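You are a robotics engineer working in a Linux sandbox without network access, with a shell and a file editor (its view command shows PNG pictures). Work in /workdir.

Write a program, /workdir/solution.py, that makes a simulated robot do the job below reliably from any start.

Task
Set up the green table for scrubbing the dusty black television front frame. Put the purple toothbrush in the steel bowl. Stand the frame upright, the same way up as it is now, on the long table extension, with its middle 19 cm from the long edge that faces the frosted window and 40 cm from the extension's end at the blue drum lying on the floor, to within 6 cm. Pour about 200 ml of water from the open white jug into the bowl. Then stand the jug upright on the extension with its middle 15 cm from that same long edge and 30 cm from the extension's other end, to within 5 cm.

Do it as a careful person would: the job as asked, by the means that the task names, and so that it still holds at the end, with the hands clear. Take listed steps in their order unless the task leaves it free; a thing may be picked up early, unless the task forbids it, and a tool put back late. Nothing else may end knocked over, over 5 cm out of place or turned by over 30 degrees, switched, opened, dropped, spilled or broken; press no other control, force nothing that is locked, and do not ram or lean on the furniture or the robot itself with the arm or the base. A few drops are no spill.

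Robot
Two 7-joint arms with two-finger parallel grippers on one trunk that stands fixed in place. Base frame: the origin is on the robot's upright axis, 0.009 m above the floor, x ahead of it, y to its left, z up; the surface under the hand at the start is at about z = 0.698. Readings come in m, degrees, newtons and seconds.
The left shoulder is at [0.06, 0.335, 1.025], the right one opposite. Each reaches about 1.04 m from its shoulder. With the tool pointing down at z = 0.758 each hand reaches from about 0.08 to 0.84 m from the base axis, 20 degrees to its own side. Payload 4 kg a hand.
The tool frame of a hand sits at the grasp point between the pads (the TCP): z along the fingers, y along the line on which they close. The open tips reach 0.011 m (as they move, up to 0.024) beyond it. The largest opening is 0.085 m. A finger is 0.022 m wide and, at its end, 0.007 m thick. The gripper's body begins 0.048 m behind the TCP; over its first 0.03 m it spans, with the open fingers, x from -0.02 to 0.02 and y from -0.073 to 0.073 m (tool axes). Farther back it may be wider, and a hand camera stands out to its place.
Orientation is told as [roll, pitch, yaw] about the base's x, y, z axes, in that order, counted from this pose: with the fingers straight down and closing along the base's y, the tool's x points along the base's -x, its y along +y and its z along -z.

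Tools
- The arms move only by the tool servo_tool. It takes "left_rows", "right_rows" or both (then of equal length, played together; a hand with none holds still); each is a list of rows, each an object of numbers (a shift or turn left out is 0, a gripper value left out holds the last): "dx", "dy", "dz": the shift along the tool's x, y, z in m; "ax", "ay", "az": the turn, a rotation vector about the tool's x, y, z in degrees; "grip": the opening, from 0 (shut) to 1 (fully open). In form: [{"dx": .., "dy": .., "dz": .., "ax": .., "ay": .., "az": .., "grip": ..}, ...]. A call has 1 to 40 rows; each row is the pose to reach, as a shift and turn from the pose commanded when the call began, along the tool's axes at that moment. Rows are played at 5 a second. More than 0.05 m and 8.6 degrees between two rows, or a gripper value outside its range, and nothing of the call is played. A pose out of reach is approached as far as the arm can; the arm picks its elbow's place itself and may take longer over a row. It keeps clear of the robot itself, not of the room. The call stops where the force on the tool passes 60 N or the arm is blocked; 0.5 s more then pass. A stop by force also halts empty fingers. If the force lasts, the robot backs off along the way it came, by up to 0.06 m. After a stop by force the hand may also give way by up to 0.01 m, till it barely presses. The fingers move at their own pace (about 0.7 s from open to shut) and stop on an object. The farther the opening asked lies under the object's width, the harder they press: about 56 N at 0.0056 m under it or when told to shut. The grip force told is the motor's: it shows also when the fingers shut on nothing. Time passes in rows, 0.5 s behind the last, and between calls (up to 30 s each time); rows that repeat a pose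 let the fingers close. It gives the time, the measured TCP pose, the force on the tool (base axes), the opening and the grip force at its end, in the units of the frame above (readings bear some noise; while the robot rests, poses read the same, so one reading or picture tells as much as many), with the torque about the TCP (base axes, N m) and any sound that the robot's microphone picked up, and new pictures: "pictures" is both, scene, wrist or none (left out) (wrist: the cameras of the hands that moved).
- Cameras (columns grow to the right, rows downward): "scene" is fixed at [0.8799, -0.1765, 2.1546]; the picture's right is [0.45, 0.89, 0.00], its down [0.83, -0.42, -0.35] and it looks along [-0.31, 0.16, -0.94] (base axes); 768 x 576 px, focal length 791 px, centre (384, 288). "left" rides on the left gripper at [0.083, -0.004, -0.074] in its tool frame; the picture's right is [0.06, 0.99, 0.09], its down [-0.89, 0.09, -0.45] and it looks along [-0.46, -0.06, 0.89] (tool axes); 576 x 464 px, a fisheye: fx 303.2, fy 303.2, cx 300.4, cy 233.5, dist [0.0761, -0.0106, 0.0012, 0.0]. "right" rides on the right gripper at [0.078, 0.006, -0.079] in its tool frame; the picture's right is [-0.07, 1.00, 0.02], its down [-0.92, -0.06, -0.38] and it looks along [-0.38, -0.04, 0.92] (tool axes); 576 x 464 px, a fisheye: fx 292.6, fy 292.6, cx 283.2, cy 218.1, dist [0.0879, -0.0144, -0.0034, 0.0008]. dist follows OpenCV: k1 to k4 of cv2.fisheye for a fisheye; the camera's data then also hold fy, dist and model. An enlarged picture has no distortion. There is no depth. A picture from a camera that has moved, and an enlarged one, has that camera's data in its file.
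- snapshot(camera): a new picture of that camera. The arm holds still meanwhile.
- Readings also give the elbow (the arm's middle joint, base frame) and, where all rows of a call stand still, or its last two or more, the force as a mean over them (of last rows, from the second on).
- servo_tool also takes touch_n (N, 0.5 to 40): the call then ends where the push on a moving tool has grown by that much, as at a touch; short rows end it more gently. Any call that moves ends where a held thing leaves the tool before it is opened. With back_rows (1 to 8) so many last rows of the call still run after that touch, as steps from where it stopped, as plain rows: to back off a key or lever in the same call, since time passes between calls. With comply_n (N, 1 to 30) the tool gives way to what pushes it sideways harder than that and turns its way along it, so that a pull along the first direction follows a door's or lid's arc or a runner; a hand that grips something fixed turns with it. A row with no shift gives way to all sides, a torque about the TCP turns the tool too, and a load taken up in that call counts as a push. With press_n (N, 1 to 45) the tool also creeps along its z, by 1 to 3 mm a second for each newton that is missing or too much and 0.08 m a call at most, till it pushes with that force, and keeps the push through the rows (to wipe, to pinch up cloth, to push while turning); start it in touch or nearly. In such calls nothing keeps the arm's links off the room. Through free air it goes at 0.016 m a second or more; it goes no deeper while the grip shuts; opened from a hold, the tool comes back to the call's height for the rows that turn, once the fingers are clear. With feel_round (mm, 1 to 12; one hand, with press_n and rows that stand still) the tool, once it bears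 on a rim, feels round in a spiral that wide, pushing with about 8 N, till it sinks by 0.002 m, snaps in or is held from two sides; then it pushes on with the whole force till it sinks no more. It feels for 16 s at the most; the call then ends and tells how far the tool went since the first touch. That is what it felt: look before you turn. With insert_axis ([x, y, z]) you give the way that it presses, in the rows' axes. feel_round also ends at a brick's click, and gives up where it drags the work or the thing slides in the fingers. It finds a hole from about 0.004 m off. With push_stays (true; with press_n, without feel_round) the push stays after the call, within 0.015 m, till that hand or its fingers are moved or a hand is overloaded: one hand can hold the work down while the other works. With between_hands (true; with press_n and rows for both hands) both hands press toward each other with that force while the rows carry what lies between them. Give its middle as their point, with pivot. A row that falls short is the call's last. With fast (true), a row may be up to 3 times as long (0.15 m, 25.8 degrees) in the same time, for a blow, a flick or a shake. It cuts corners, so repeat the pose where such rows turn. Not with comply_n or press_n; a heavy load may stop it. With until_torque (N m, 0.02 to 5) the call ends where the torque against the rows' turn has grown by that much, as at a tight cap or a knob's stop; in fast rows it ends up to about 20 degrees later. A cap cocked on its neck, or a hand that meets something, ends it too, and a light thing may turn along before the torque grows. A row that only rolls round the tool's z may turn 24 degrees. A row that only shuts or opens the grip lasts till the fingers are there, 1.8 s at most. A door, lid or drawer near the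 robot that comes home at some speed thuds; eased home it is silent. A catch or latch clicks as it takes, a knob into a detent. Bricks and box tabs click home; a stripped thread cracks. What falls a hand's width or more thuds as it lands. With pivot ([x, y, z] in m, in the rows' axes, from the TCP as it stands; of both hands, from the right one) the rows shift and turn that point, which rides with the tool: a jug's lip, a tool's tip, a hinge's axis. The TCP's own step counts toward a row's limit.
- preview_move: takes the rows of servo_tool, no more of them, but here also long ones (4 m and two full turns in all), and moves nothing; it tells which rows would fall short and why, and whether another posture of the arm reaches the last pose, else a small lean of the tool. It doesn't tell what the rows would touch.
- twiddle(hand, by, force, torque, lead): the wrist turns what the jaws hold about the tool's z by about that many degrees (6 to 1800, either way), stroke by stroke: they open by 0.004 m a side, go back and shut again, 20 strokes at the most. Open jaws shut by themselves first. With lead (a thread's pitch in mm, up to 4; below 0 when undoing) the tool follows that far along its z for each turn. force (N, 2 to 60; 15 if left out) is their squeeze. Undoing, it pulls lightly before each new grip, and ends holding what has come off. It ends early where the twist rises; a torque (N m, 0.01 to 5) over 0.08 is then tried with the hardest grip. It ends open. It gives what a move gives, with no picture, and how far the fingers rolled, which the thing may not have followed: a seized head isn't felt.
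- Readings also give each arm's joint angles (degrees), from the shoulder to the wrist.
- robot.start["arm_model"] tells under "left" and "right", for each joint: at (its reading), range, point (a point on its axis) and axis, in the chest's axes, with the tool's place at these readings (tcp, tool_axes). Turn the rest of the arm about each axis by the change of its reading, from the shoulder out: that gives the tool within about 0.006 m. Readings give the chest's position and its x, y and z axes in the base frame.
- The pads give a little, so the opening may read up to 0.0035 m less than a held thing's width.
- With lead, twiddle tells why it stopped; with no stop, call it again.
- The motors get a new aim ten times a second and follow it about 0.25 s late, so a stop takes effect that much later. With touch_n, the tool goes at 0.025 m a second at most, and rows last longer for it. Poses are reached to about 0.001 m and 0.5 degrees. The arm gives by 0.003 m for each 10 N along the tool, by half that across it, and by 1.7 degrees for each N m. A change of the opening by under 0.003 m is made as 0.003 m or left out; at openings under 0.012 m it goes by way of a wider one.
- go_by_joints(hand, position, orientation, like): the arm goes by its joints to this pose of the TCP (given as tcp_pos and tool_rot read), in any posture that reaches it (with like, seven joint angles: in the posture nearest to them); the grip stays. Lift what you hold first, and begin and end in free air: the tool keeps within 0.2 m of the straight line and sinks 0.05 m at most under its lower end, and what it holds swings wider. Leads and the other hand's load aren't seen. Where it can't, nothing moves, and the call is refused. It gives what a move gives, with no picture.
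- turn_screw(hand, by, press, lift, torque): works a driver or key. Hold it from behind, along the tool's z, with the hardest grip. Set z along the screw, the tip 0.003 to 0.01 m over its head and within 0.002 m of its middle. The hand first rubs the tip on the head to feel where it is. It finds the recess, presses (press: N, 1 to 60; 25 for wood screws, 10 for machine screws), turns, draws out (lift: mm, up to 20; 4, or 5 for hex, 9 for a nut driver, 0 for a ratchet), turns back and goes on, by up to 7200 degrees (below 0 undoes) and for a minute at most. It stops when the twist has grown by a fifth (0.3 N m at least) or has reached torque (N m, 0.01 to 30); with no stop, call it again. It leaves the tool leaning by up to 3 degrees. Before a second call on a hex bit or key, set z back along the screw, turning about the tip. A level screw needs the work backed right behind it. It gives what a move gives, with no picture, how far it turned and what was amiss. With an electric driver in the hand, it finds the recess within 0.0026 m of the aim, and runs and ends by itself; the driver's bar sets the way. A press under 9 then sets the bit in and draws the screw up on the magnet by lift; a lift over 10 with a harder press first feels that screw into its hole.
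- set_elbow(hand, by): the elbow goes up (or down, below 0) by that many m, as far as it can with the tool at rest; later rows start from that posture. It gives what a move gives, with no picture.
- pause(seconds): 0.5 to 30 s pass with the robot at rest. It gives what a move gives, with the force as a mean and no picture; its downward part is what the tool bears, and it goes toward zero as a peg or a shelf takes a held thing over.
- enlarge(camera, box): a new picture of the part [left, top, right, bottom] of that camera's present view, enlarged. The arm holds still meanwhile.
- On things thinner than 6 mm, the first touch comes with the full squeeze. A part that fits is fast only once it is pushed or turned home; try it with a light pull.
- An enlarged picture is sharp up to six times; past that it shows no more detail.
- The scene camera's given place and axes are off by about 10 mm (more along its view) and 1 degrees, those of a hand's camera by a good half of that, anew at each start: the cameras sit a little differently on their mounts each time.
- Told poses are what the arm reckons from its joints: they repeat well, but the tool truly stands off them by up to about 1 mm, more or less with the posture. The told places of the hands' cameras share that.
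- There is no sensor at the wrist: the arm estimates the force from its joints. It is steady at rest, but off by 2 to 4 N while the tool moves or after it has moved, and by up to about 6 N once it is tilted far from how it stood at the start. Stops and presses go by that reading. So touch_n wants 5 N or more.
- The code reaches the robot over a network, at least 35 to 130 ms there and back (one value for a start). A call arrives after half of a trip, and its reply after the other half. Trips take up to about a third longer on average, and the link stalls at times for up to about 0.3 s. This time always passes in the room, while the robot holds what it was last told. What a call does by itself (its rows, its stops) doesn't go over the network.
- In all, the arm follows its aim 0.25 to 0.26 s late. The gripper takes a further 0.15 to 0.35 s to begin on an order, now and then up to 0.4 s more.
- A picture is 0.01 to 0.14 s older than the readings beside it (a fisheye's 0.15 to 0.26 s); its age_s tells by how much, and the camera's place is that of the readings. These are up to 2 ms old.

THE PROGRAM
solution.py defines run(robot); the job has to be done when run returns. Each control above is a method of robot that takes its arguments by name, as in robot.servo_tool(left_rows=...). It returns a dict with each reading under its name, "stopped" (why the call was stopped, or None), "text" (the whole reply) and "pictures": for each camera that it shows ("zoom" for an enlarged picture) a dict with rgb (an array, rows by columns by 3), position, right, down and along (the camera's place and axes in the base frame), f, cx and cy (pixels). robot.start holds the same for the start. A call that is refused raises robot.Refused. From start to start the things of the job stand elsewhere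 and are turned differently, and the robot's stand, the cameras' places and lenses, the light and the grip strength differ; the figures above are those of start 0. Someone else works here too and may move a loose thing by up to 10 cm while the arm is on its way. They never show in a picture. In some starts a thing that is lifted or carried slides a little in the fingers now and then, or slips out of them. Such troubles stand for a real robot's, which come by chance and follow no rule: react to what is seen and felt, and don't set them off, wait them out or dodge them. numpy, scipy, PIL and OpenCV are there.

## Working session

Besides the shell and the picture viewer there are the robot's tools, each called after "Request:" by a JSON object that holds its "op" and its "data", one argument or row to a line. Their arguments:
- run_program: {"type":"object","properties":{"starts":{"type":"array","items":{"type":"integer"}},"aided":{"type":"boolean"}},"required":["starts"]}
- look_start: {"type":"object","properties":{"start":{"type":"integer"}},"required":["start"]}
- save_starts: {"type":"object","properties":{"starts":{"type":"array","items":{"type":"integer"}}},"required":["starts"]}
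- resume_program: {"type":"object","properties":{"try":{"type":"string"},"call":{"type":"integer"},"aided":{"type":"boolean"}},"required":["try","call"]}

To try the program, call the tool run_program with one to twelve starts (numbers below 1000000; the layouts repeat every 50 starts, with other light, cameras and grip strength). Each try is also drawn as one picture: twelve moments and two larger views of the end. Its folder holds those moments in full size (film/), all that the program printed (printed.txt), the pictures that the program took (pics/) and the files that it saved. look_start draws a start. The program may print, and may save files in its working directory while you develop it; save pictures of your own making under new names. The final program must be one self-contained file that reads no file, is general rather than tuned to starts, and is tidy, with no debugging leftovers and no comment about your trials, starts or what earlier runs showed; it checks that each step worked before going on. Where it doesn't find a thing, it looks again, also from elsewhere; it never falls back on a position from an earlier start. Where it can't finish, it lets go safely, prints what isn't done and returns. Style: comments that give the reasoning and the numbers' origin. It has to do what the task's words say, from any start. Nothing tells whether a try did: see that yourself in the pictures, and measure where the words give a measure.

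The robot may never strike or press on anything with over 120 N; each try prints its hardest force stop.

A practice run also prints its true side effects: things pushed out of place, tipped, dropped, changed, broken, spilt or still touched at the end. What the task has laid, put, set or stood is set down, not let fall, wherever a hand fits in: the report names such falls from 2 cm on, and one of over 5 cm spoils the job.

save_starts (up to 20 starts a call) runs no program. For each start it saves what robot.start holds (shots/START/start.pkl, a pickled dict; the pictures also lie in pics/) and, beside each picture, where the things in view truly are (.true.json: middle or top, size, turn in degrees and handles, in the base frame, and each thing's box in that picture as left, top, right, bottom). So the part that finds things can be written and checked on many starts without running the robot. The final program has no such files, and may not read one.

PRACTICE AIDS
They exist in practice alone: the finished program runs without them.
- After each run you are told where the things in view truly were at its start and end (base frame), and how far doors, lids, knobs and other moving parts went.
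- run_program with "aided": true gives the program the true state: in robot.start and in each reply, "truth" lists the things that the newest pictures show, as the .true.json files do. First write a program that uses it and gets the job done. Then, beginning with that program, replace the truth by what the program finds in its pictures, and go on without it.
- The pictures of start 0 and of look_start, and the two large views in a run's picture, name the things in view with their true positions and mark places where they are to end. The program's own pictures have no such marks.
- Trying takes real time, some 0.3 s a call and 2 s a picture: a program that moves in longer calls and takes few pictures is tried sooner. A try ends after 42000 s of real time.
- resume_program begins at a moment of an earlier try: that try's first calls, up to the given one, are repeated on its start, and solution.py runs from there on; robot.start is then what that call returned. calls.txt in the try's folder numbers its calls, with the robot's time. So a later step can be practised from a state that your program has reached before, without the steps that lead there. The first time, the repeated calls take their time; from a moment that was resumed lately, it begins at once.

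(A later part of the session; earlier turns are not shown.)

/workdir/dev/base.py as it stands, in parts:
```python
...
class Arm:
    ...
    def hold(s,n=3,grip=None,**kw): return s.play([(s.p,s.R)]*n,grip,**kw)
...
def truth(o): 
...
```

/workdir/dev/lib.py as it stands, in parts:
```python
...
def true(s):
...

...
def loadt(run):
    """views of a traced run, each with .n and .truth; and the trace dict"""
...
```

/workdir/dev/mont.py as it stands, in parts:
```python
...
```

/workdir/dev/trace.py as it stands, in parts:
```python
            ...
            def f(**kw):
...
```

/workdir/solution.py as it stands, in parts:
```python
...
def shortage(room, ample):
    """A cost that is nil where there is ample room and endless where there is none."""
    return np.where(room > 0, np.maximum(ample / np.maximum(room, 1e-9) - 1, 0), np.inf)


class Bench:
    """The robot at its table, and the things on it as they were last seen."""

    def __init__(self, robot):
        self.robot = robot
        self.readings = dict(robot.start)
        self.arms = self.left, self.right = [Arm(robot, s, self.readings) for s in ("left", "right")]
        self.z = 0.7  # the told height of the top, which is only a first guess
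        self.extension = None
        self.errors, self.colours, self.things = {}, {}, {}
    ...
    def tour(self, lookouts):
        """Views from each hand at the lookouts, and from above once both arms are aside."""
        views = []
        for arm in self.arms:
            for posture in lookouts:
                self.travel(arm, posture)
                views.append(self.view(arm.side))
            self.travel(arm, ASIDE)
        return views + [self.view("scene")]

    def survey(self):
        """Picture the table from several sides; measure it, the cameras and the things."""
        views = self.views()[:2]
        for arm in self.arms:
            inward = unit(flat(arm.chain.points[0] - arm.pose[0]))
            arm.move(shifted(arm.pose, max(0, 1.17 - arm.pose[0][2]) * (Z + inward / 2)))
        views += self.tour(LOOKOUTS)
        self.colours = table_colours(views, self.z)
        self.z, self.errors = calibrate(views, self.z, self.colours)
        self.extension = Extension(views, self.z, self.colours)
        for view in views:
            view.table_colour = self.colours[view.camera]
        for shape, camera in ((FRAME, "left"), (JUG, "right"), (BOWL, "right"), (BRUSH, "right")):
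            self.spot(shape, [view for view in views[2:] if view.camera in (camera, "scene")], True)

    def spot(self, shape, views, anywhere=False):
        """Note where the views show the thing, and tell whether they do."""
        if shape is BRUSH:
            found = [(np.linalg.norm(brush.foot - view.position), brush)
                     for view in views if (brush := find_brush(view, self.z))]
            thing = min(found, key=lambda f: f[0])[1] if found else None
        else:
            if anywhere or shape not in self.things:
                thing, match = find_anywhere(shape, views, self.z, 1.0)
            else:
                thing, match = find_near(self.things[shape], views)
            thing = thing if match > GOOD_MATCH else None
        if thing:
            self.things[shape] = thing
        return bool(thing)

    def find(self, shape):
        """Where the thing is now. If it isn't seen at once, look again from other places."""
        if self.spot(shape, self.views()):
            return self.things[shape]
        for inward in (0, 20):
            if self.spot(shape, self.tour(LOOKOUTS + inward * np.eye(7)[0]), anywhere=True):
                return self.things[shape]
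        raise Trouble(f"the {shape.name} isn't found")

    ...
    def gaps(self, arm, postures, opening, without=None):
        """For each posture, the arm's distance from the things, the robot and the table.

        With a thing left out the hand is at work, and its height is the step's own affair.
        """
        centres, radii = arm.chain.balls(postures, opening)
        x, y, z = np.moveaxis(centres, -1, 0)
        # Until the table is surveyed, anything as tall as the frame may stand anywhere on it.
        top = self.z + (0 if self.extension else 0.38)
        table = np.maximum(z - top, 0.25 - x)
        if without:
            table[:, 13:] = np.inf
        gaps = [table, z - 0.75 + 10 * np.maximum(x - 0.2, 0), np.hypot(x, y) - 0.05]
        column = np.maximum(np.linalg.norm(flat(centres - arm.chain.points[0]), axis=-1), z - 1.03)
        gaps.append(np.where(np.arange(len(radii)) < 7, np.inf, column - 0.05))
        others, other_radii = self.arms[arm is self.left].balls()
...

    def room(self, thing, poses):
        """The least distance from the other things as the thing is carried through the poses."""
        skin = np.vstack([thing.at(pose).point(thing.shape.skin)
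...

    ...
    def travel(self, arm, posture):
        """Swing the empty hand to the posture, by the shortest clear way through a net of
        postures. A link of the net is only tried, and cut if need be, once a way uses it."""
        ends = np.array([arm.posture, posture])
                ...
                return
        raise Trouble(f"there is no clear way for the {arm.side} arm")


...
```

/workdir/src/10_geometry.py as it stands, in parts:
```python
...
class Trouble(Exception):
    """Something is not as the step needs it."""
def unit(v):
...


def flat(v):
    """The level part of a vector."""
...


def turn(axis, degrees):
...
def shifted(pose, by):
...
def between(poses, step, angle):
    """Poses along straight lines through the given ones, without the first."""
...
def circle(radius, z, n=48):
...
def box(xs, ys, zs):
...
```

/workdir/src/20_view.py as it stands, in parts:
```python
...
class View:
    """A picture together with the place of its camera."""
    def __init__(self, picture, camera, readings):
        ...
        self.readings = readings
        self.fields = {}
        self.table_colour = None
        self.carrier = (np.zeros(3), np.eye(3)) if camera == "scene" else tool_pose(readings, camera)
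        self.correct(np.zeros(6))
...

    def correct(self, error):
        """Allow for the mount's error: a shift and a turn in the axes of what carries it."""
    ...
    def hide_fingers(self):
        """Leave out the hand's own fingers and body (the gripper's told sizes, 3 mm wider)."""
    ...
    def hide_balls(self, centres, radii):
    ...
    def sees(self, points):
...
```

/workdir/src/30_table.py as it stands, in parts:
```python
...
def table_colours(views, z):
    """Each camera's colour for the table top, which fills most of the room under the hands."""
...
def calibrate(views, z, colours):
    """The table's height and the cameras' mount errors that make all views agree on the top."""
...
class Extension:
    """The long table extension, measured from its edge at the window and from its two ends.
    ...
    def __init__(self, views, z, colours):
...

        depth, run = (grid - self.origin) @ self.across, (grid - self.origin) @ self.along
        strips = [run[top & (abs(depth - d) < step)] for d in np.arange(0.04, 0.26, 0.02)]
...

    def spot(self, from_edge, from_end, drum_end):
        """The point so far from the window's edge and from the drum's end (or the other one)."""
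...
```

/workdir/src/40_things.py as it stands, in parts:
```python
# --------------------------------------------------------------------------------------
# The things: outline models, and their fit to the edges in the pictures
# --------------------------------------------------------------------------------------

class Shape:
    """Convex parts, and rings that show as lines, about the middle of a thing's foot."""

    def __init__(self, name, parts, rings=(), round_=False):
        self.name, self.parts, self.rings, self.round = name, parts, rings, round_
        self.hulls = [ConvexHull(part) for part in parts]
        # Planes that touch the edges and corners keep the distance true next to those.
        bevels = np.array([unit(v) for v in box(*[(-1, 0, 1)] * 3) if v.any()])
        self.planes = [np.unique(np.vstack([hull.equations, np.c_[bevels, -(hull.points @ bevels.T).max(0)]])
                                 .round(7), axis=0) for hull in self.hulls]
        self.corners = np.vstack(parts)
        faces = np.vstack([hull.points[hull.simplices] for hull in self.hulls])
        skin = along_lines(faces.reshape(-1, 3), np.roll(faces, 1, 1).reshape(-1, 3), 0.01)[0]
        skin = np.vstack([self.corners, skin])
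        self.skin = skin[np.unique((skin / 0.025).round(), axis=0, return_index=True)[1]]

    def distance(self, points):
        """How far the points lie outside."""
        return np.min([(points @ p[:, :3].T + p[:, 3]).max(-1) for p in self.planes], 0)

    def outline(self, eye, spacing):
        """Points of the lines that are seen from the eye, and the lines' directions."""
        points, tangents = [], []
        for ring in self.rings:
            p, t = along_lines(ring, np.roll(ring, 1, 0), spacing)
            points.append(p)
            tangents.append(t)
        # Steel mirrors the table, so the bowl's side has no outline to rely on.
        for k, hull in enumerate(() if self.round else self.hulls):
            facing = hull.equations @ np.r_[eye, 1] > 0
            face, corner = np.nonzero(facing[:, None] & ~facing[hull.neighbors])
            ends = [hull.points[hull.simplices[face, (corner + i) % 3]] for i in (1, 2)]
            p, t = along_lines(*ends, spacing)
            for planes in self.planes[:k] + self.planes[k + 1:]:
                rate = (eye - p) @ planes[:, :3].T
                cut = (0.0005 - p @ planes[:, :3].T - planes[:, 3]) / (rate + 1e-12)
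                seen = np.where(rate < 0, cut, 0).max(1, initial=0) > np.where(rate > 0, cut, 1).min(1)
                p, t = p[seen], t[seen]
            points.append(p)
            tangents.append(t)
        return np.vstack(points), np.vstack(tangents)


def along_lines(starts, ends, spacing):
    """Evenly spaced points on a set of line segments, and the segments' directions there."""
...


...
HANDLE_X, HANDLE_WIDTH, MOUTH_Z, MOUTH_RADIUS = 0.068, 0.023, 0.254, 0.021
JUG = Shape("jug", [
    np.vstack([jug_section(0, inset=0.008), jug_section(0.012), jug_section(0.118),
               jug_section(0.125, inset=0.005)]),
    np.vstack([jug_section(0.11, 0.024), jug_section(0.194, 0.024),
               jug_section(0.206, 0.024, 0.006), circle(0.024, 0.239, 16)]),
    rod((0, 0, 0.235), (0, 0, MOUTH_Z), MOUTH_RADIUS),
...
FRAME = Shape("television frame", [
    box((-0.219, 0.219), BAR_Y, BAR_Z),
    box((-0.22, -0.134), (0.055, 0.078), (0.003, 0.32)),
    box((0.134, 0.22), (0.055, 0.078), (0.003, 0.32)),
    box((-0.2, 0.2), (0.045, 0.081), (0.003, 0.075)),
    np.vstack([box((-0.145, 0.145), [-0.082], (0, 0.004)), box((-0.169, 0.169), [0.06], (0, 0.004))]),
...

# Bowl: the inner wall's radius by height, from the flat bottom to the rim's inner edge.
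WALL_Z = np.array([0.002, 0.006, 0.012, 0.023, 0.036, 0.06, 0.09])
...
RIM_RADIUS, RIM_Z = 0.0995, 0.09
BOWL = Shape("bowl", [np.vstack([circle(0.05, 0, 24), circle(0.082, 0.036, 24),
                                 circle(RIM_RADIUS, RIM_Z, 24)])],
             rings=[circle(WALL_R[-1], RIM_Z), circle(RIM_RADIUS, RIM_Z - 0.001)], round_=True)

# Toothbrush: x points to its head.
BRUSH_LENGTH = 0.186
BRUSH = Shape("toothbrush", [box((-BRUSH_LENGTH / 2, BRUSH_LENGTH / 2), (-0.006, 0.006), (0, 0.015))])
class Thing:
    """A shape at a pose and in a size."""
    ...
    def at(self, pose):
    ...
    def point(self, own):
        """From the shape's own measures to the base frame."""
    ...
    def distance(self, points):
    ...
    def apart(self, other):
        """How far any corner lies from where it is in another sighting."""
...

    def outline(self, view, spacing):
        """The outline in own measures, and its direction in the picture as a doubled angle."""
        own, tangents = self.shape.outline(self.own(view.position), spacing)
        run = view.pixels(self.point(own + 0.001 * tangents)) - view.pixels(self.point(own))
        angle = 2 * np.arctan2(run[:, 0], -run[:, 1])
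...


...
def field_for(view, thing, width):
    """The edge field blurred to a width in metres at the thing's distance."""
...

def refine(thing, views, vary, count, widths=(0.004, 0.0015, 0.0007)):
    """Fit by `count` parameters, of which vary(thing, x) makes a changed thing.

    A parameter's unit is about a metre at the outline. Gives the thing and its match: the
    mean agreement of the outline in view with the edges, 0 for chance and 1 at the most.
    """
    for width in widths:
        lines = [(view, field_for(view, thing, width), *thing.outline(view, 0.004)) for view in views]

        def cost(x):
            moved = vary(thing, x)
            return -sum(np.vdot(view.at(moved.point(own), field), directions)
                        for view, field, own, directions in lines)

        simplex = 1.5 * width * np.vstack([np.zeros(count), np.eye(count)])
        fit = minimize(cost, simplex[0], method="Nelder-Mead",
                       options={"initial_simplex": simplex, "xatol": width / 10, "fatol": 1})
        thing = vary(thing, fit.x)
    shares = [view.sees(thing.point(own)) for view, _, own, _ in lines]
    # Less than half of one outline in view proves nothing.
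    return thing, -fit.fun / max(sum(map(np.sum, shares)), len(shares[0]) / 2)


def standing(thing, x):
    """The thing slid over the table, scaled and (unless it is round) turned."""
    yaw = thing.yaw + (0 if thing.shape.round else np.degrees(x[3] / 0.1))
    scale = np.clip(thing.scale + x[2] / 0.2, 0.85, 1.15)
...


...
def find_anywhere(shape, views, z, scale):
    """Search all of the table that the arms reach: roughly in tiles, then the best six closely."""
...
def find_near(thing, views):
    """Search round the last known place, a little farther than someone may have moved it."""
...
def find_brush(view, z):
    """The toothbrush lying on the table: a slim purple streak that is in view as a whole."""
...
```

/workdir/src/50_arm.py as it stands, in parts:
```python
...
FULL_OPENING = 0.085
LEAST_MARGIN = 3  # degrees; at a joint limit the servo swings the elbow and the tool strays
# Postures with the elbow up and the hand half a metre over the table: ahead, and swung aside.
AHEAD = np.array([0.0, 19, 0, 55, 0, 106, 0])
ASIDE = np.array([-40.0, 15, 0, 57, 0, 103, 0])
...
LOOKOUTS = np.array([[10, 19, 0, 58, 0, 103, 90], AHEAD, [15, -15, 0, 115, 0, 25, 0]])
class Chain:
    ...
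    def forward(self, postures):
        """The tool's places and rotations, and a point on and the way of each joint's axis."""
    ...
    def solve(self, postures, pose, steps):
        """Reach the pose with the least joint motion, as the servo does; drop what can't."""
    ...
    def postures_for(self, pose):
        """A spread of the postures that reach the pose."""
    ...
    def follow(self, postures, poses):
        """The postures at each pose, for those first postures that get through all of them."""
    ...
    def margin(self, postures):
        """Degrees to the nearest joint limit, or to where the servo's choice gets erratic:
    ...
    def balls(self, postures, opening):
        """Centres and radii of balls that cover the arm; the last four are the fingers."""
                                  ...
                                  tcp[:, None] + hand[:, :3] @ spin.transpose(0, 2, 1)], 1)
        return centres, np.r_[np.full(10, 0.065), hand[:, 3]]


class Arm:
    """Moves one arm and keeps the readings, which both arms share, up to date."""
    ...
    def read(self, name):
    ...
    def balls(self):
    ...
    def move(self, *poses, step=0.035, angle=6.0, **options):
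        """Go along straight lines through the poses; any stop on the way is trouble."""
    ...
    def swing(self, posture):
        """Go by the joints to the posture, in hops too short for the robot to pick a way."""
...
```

View /tmp/a.png

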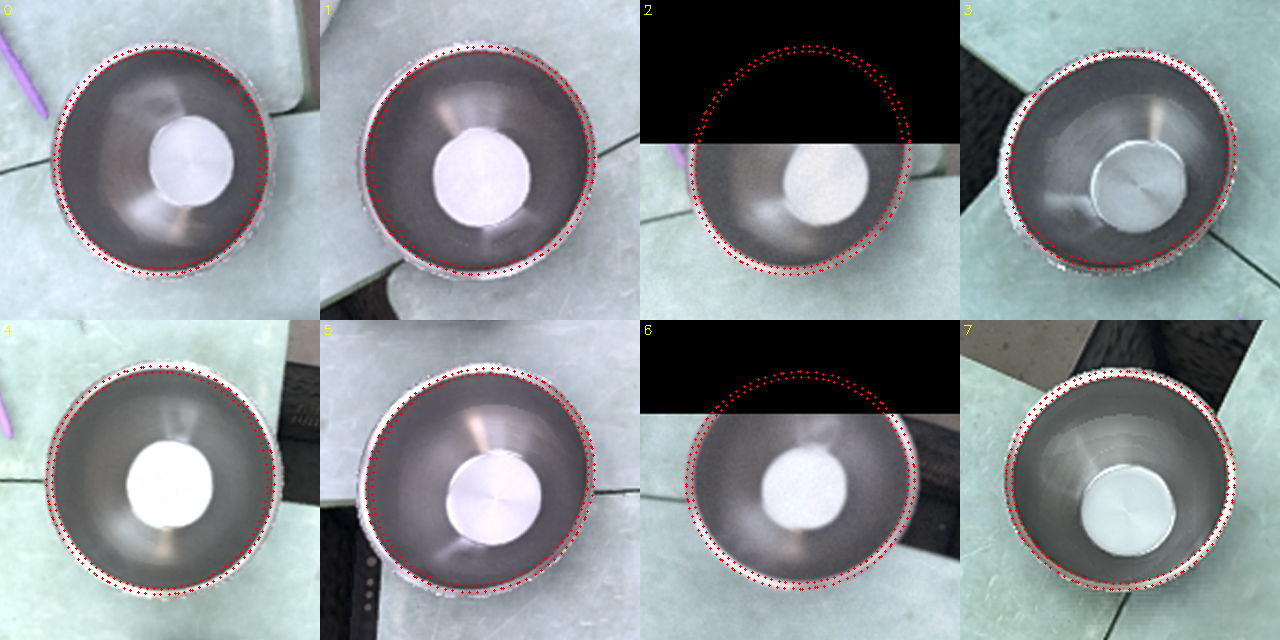

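```bash
cd /workdir && cat > /tmp/t.py <<'E'
exec(open('dev/lib.py').read())
for run in ('014_start0','014_start1','014_start3','014_start4','014_start5','014_start6','014_start7','014_start8'):
    V,D=loadt(run); z=D['z']; T=true(int(run[9:]))['bowl']; out=[]
    for rings in ([circle(0.093,RIM_Z)],[circle(0.093,RIM_Z),circle(0.043,0.002)]):
        BOWL.rings=rings
        t,m=find_anywhere(BOWL,V[6:10],z,1.0); out.append('|%3.0f %3.0f s%4.1f m%.2f'%(*(1000*(t.foot-T['centre']))[:2],100*(t.scale/(T['size'][0]/.2)-1),m))
        # all later triples
        for i in range(10,len(V)-2):
            if [v.camera for v in V[i:i+3]]==['left','right','scene'] and len(rings)==1:
                T2=V[i+2].truth['bowl']; t2,m=find_near(t,V[i:i+3]); out.append('%.0f/%.2f'%(1000*np.linalg.norm((t2.foot-T2['centre'])[:2]),m))
        far=t.at(shifted(t.pose,np.array([0.1,0.3,0]))); out.append('false %.2f %.2f'%(find_near(far,V[10:13])[1],find_near(t.at(shifted(t.pose,np.array([-0.27,0,0]))),V[10:13])[1]))
    print(run[9:],*out,flush=True)
E
python3 /tmp/t.py
```

```text
0 |  0  -1 s-0.6 m0.84 1/0.66 1/0.66 1/0.73 1/0.73 1/0.73 1/0.61 1/0.64 1/0.63 1/0.63 false 0.17 0.14 |  0  -1 s-0.6 m0.80 false 0.14 0.15
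1 | -0  -1 s-1.1 m0.82 1/0.59 1/0.59 0/0.64 4/0.49 0/0.50 1/0.65 0/0.49 0/0.50 0/0.57 1/0.41 0/0.41 false 0.16 0.19 | -0  -1 s-1.0 m0.78 false 0.13 0.16
3 | -1  -0 s-1.5 m0.81 0/0.61 0/0.61 2/0.83 1/0.72 0/0.58 0/0.58 0/0.61 0/0.61 1/0.60 false 0.18 0.15 | -1  -0 s-1.4 m0.75 false 0.08 0.14
4 | -0   1 s-1.1 m0.84 0/0.76 0/0.76 1/0.80 1/0.76 0/0.68 0/0.72 0/0.65 0/0.67 0/0.60 false 0.22 0.20 | -0   0 s-1.1 m0.79 false 0.10 0.14
5 | -6   3 s 1.9 m0.61 1/0.55 1/0.56 11/0.49 1/0.51 1/0.55 0/0.51 1/0.56 1/0.66 1/0.54 1/0.53 8/0.42 3/0.51 2/0.52 false 0.19 0.30 | -1   0 s-1.4 m0.76 false 0.15 0.20
6 |  1  -0 s-0.7 m0.80 1/0.62 1/0.62 7/0.56 8/0.69 3/0.58 0/0.55 1/0.68 1/0.68 1/0.50 1/0.51 2/0.40 false 0.20 0.24 |  2  -0 s-0.6 m0.77 false 0.14 0.16
7 | -1  -1 s-1.5 m0.78 1/0.61 1/0.61 4/0.63 0/0.62 1/0.56 0/0.65 0/0.48 0/0.48 2/0.40 false 0.17 0.23 | -1  -1 s-1.4 m0.72 false 0.12 0.17
8 | -1   1 s-2.2 m0.75 5/0.48 5/0.48 9/0.56 9/0.49 5/0.43 4/0.49 4/0.38 4/0.41 5/0.47 6/0.45 6/0.43 false 0.15 0.23 | -1   1 s-2.0 m0.69 false 0.14 0.17
```

```bash
cd /workdir && cat > /tmp/t.py <<'E'
exec(open('dev/lib.py').read())
ring=np.vstack([circle(r,z,72) for r,z in ((0.118,0.112),(0.118,0.1),(0.1,0.09),(0.094,0.1),(0.07,0.085))])
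def clear(t,back,high):
    spin=turn(Y,-t); j=Thing(JUG,(np.array([back,0,high])-spin@[-MOUTH_RADIUS,0,MOUTH_Z],spin))
    return j.distance(ring).min(), j.point(JUG.corners)[:,2].min(), j.point([HANDLE_X,0,0.17])
for t in range(0,131,10):
    back=np.interp(t,[0,20,45,70,90,130],[0.21,0.15,0.085,0.04,0.03,0.02]); high=np.interp(t,[0,20,45,70,90,130],[0.279,0.29,0.268,0.226,0.193,0.14])
    h=next(h for h in np.arange(0.1,0.45,0.001) if clear(t,back,h)[0]>0.015 and clear(t,back,h)[1]>0.024)
    print(t,round(back,3),'least',round(h,3),'path',round(high,3),*[np.round(x,3) for x in clear(t,back,high)])
E
python3 /tmp/t.py
```

```text
0 0.21 least 0.278 path 0.279 0.028 0.025 [0.299 0.    0.195]
10 0.18 least 0.284 path 0.284 0.028 0.025 [0.282 0.    0.217]
20 0.15 least 0.282 path 0.29 0.027 0.032 [0.262 0.    0.242]
30 0.124 least 0.272 path 0.281 0.026 0.033 [0.243 0.    0.253]
40 0.098 least 0.258 path 0.272 0.024 0.042 [0.22  0.    0.265]
50 0.076 least 0.25 path 0.26 0.023 0.054 [0.198 0.    0.274]
60 0.058 least 0.238 path 0.243 0.02 0.067 [0.175 0.    0.278]
70 0.04 least 0.224 path 0.226 0.017 0.084 [0.149 0.    0.281]
80 0.035 least 0.207 path 0.21 0.018 0.105 [0.133 0.    0.283]
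90 0.03 least 0.191 path 0.193 0.017 0.129 [0.114 0.    0.282]
100 0.028 least 0.177 path 0.18 0.018 0.128 [0.095 0.    0.282]
110 0.025 least 0.165 path 0.166 0.017 0.127 [0.073 0.    0.279]
120 0.022 least 0.152 path 0.153 0.017 0.127 [0.051 0.    0.272]
130 0.02 least 0.137 path 0.14 0.018 0.127 [0.027 0.    0.262]
```

```bash
cd /workdir && python3 - <<'E'
s=open('src/40_things.py').read()
a=s.index('class Shape:'); b=s.index('def along_lines(')
s=s[:a]+'''class Shape:
    """Convex parts, and rings that show as lines, about the middle of a thing's foot."""

    round = False

    def __init__(self, name, parts, rings=()):
        self.name, self.rings = name, rings
        self.hulls = [ConvexHull(part) for part in parts]
        # Planes that touch the edges and corners keep the distance true next to those.
        bevels = np.array([unit(v) for v in box(*[(-1, 0, 1)] * 3) if v.any()])
        self.planes = []
        for hull in self.hulls:
            touching = np.c_[bevels, -(hull.points @ bevels.T).max(0)]
            self.planes.append(np.unique(np.vstack([hull.equations, touching]).round(7), axis=0))
        self.corners = np.vstack(parts)
        faces = np.vstack([hull.points[hull.simplices] for hull in self.hulls])
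        skin = along_lines(faces.reshape(-1, 3), np.roll(faces, 1, 1).reshape(-1, 3), 0.01)[0]
        skin = np.vstack([self.corners, skin])
        self.skin = skin[np.unique((skin / 0.025).round(), axis=0, return_index=True)[1]]

    def distance(self, points):
        """How far the points lie outside."""
        return np.min([(points @ p[:, :3].T + p[:, 3]).max(-1) for p in self.planes], 0)

    def hides(self, points, eye, but=None):
        """Which of the points lie behind a part, as seen from the eye."""
        hidden = np.zeros(len(points), bool)
        for k, planes in enumerate(self.planes):
            if k != but:
                rate = (eye - points) @ planes[:, :3].T
                cut = (0.0005 - points @ planes[:, :3].T - planes[:, 3]) / (rate + 1e-12)
                enters = np.where(rate < 0, cut, 0).max(1, initial=0)
                hidden |= enters <= np.where(rate > 0, cut, 1).min(1, initial=1)
        return hidden

    def lines(self, eye, spacing):
        """The rings and each part's silhouette from the eye, as points and directions."""
        for ring in self.rings:
            yield along_lines(ring, np.roll(ring, 1, 0), spacing)
        for k, hull in enumerate(self.hulls):
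            facing = hull.equations @ np.r_[eye, 1] > 0
            face, corner = np.nonzero(facing[:, None] & ~facing[hull.neighbors])
            ends = [hull.points[hull.simplices[face, (corner + i) % 3]] for i in (1, 2)]
            points, tangents = along_lines(*ends, spacing)
            seen = ~self.hides(points, eye, but=k)
            yield points[seen], tangents[seen]


class Basin(Shape):
    """Steel mirrors the table, so its side has no outline to rely on. What shows is the rim's
    inner edge, and through that the edge of the flat bottom."""

    round = True

    def lines(self, eye, spacing):
        for ring in self.rings:
            points, tangents = along_lines(ring, np.roll(ring, 1, 0), spacing)
            rays = (eye - points) / (eye - points)[:, 2:]
            at_rim = points + rays * (RIM_Z - points[:, 2:])
            seen = np.linalg.norm(flat(at_rim), axis=1) < WALL_RADIUS + 0.001
            yield points[seen], tangents[seen]


'''+s[b:]
a=s.index("# Bowl: the inner wall's"); b=s.index('# Toothbrush: x points')
s=s[:a]+'''# Bowl: the radii of its flat bottom, of the wall's upper edge and of the rolled rim.
BOTTOM_RADIUS, WALL_RADIUS, RIM_RADIUS, BOTTOM_Z, RIM_Z = 0.043, 0.092, 0.1, 0.002, 0.09
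BOWL = Basin("bowl", [
    np.vstack([circle(0.05, 0, 24), circle(0.082, 0.036, 24), circle(RIM_RADIUS, RIM_Z, 24)]),
], rings=[circle(WALL_RADIUS, RIM_Z), circle(BOTTOM_RADIUS, BOTTOM_Z)])

'''+s[b:]
s=s.replace('''        own, tangents = self.shape.outline(self.own(view.position), spacing)
''','''        own, tangents = map(np.vstack, zip(*self.shape.lines(self.own(view.position), spacing)))
        for other in behind:
            seen = ~other.shape.hides(other.own(self.point(own)), other.own(view.position))
            own, tangents = own[seen], tangents[seen]
''').replace('''    def outline(self, view, spacing):
        """The outline in own measures, and its direction in the picture as a doubled angle."""''','''    def outline(self, view, spacing, behind=()):
        """The outline in own measures, as far as it shows from behind other things, and its
        direction in the picture as a doubled angle."""''')
a=s.index('def refine('); b=s.index('def standing(')
s=s[:a]+'''def refine(thing, views, vary, count, widths=(0.004, 0.0015, 0.0007)):
    """Fit by `count` parameters, of which vary(thing, x) makes a changed thing.

    A parameter's unit is about a metre at the outline. Gives the thing and its match: the
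    mean agreement of the outline in view with the edges, 0 for chance and 1 at the most.
    """
    others = [other for other in views[0].things.values() if other.shape is not thing.shape]
    for width in widths:
        lines = [(view, field_for(view, thing, width), *thing.outline(view, 0.004, others))
                 for view in views]

        def cost(x):
            moved = vary(thing, x)
            return -sum(np.vdot(view.at(moved.point(own), field), directions)
                        for view, field, own, directions in lines)

        simplex = 1.5 * width * np.vstack([np.zeros(count), np.eye(count)])
        fit = minimize(cost, simplex[0], method="Nelder-Mead",
                       options={"initial_simplex": simplex, "xatol": width / 10, "fatol": 1})
        thing = vary(thing, fit.x)
    in_view = sum(view.sees(thing.point(own)).sum() for view, _, own, _ in lines)
    # Less than one outline's length in view proves little.
    return thing, -fit.fun / max(in_view, len(thing.outline(views[-1], 0.004)[0]))


'''+s[b:]
open('src/40_things.py','w').write(s)

s=open('src/20_view.py').read()
s=s.replace('''        self.fields = {}
        self.table_colour = None
''','''        self.fields = {}
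        self.table_colour, self.things = None, {}  # known once the table is surveyed
''')
open('src/20_view.py','w').write(s)
E
cat > src/60_bench.py <<'E'


# --------------------------------------------------------------------------------------
# The workplace: what is known of it, and ways through it
# --------------------------------------------------------------------------------------

GOOD_MATCH = 0.29  # an outline in its true place matches 0.35 or more, clutter 0.25 at most


def shortage(room, ample):
    """A cost that is nil where there is ample room and endless where there is none."""
    return np.where(room > 0, np.maximum(ample / np.maximum(room, 1e-9) - 1, 0), np.inf)


class Bench:
    """The robot at its table, and the things on it as they were last seen."""

    def __init__(self, robot):
        self.robot = robot
        self.readings = dict(robot.start)
        self.arms = self.left, self.right = [Arm(robot, s, self.readings) for s in ("left", "right")]
        self.z = 0.7  # the told height of the top, which is only a first guess
        self.extension = None
        self.errors, self.colours, self.things = {}, {}, {}
        self.latest = []
        self.hold = None
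        self.poured = 0.0

    # Looking

    def view(self, camera):
        view = View(self.robot.snapshot(camera=camera)["pictures"][camera], camera, dict(self.readings))
        if self.extension:
            self.adopt(view)
            view.hide_fingers()
        for arm in self.arms:
            centres, radii = arm.balls()
            view.hide_balls(centres[:ARM_BALLS] if arm.side == camera else centres, radii)
        return view

    def adopt(self, view):
        view.correct(self.errors[view.camera])
        view.table_colour, view.things = self.colours[view.camera], self.things

    def views(self):
        """What the three cameras show; new pictures are only taken after a move."""
        if not self.latest or self.latest[0].readings["clock"] != self.readings["clock"]:
            self.latest = [self.view(camera) for camera in ("left", "right", "scene")]
        return self.latest

    def tour(self, lookouts):
        """Views from each hand at the lookouts, and from above once both arms are aside."""
        views = []
        for arm in self.arms:
            for posture in lookouts:
                self.travel(arm, posture)
                views.append(self.view(arm.side))
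            self.travel(arm, ASIDE)
        return views + [self.view("scene")]

    def survey(self):
        """Picture the table from several sides; measure it, the cameras and the things."""
        views = [self.view(arm.side) for arm in self.arms]
        for arm in self.arms:
            # First up, to 10 cm over the frame's top, and inward to stay well within reach.
            inward = unit(flat(arm.chain.points[0] - arm.pose[0]))
            arm.move(shifted(arm.pose, max(0, 1.17 - arm.pose[0][2]) * (Z + inward / 2)))
        views += self.tour(LOOKOUTS)
        self.colours = table_colours(views, self.z)
        self.z, self.errors = calibrate(views, self.z, self.colours)
        self.extension = Extension(views, self.z, self.colours)
        for view in views:
            self.adopt(view)
        for shape, camera in ((FRAME, "left"), (BOWL, "right"), (JUG, "right"), (BRUSH, "right")):
            self.spot(shape, [view for view in views[2:] if view.camera in (camera, "scene")])

    def spot(self, shape, views, anywhere=False):
        """Note where the views show the thing, and tell whether they do."""
        if shape is BRUSH:
            found = [(np.linalg.norm(brush.foot - view.position), brush)
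                     for view in views if (brush := find_brush(view, self.z))]
            thing = min(found, key=lambda f: f[0])[1] if found else None
        else:
            if anywhere or shape not in self.things:
                thing, match = find_anywhere(shape, views, self.z, 1.0)
            else:
                thing, match = find_near(self.things[shape], views)
            thing = thing if match > GOOD_MATCH else None
        if thing:
            self.things[shape] = thing
        return bool(thing)

    def find(self, shape):
        """Where the thing is now. If it isn't seen at once, look again from other places."""
        if self.spot(shape, self.views()):
            return self.things[shape]
        for inward in (0, 20):
            if self.spot(shape, self.tour(LOOKOUTS + inward * np.eye(7)[0]), anywhere=True):
                return self.things[shape]
        raise Trouble(f"the {shape.name} isn't found")

    def moved(self, shapes):
        """Look for the things again, and tell how far the one that moved the most has."""
        before = [self.things[shape] for shape in shapes if shape in self.things]
        return max((self.things[thing.shape].apart(thing) for thing in before
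                    if self.spot(thing.shape, self.views())), default=0)

    # Planning

    def upright(self, foot, yaw, height=0.0):
        """The pose of a thing that stands on the table, or hangs so high over it."""
        return flat(foot) + (self.z + height) * Z, turn(Z, yaw)

    def gaps(self, arm, postures, opening, without=None):
        """For each posture, the arm's distance from the things, the robot and the table.

        With a thing left out the hand is at work, and its height is the step's own affair.
        """
        centres, radii = arm.chain.balls(postures, opening)
        x, y, z = np.moveaxis(centres, -1, 0)
        # Until the table is surveyed, anything as tall as the frame may stand anywhere on it.
        table = np.maximum(z - self.z - (0 if self.extension else 0.38), 0.25 - x)
        if without:
            table[:, ARM_BALLS + WRIST_BALLS:] = np.inf
        # The robot itself: the plate that bears the arms, its mast, this arm's column, the other arm.
        plate, mast = z - 0.75 + 10 * np.maximum(x - 0.2, 0), np.hypot(x, y) - 0.05
        column = np.maximum(np.linalg.norm(flat(centres - arm.chain.points[0]), axis=-1), z - 1.03) - 0.05
        column[:, :ARM_BALLS - 3] = np.inf
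        others, other_radii = self.arms[arm is self.left].balls()
        other = (np.linalg.norm(centres[:, :, None] - others, axis=-1) - other_radii).min(-1)
        gaps = [table, plate, mast, column, other]
        gaps += [thing.distance(centres) for shape, thing in self.things.items() if shape is not without]
        if self.extension:
            # The picture tube and the cartons begin 0.72 m from the window's edge.
            gaps.append(np.maximum(0.72 - self.extension.depth(centres), z - self.z - 0.45))
        return (np.min(gaps, 0) - radii).min(1)

    def room(self, thing, poses):
        """The least distance from the other things as the thing is carried through the poses."""
        skin = np.vstack([thing.at(pose).point(thing.shape.skin)
                          for pose in poses[:1] + between(poses, 0.03, 12)])
        return min((other.distance(skin).min() for shape, other in self.things.items()
                    if shape not in (thing.shape, BRUSH)), default=np.inf)

    def choose(self, ways, opening, without, as_it_stands=False):
        """The best of the ways (cost, arm, tool poses, ...): its whole cost, the way, and the
        posture to begin it in.

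        The servo is played through from each posture that reaches the first pose. Coming
        near a joint limit or an obstacle adds to a way's own cost.
        """
        best, starts = (np.inf, None, None), {}
        for way in sorted(ways, key=lambda way: way[0]):
            cost, arm, poses = way[:3]
            if cost >= best[0]:
                break
            key = arm.side, poses[0][0].tobytes(), poses[0][1].tobytes()
            if key not in starts:
                starts[key] = arm.posture[None] if as_it_stands else arm.chain.postures_for(poses[0])
            track = arm.chain.follow(starts[key], poses[:1] + between(poses, 0.05, 12))
            if not track.size:
                continue
            postures = track.reshape(-1, 7)
            margins = arm.chain.margin(postures).reshape(len(track), -1).min(0)
            gaps = self.gaps(arm, postures, opening, without).reshape(len(track), -1).min(0)
            costs = cost + shortage(margins - LEAST_MARGIN, 15) + shortage(gaps, 0.035)
            i = np.argmin(costs + np.abs(track[0] - arm.posture).sum(1) / 1000)
            if costs[i] < best[0]:
                best = costs[i], way, track[0, i]
        return best

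    def travel(self, arm, posture):
        """Swing the empty hand to the posture, by the shortest clear way through a net of
        postures. A link of the net is only tried, and cut if need be, once a way uses it."""
        ends = np.array([arm.posture, posture])
        if np.ptp(ends, axis=0).max() < 1:
            return
        random = np.random.default_rng(0)
        net = [random.dirichlet([0.5] * 3, 300) @ [*ends, AHEAD] + random.normal(0, 20, (300, 7))]
        # Out of a tight place the way leads upward.
        for end, *pose in zip(ends, *arm.chain.forward(ends)[:2]):
            net += [arm.chain.solve(end[None], shifted(pose, rise * Z), 6)[0] for rise in (0.1, 0.2, 0.3)]
        net = np.clip(np.vstack(net), arm.chain.low + 8, arm.chain.high - 8)
        net = np.vstack([ends, net[self.gaps(arm, net, arm.opening) > 0.06]])
        needed = np.minimum(0.04, self.gaps(arm, net, arm.opening) - 0.005)
        lengths = np.linalg.norm(net[:, None] - net, axis=2) + 10  # each stop counts 10 degrees

        def is_blocked(a, b):
            link = np.linspace(net[a], net[b], int(lengths[a, b] / 3))
            return self.gaps(arm, link, arm.opening).min() < min(needed[a], needed[b])

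        for _ in range(1500):
            before = dijkstra(lengths, indices=1, return_predecessors=True)[1]
            if before[0] < 0:
                break
            way = [0]
            while way[-1] != 1:
                way.append(before[way[-1]])
            blocked = [link for link in zip(way, way[1:]) if is_blocked(*link)]
            for a, b in blocked:
                lengths[a, b] = lengths[b, a] = 0
            if not blocked:
                for stop in way[1:]:
                    arm.swing(net[stop])
                return
        raise Trouble(f"there is no clear way for the {arm.side} arm")

    def clear_hands(self):
        """Put back what is still held, and swing both arms aside."""
        if self.hold:
            self.hold.put_back()
        for arm in self.arms:
            self.travel(arm, ASIDE)
E
python3 - <<'E'
s=open('/workdir/src/50_arm.py').read()
s=s.replace("LEAST_MARGIN = 3 ","ARM_BALLS, WRIST_BALLS = 10, 3\nLEAST_MARGIN = 3 ").replace("np.full(10, 0.065)","np.full(ARM_BALLS, 0.065)")
open('/workdir/src/50_arm.py','w').write(s)
s=open('/workdir/src/30_table.py').read()
s=s.replace("depth, run = (grid - self.origin) @ self.across, (grid","depth, run = self.depth(grid), (grid").replace('''    def spot(self, from_edge''','''    def depth(self, points):
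        """How far the points lie from the window's edge."""
        return (points - self.origin) @ self.across

    def spot(self, from_edge''')
open('/workdir/src/30_table.py','w').write(s)
E
grep -h "go_by" runs/014_start3/log.txt | tail -4 | cut -c1-150
```

```text
 91 173.9 go_by r 0 [0.4836, -0.3557, 0.924] F [-0.9, -0.5, -2.0] w 0.0323 0.1 [-50  80 -60  62  -3 104 116] 
166 277.2 go_by r 0 [0.4613, -0.552, 0.9248] F [-1.0, -0.2, -2.2] w 0.0608 0.1 [-67  56 -39  70  -7  89  77] 
167 279.9 go_by r 0 [0.446, -0.6032, 1.0397] F [-0.1, -2.0, -1.2] w 0.0608 0.1 [-54  36 -20  63  -3  96  38] 
168 282.6 go_by r 0 [0.3939, -0.6083, 1.2199] F [-1.0, -1.6, -0.8] w 0.0608 0.0 [-41  15  -2  57   1 103   0] 
```

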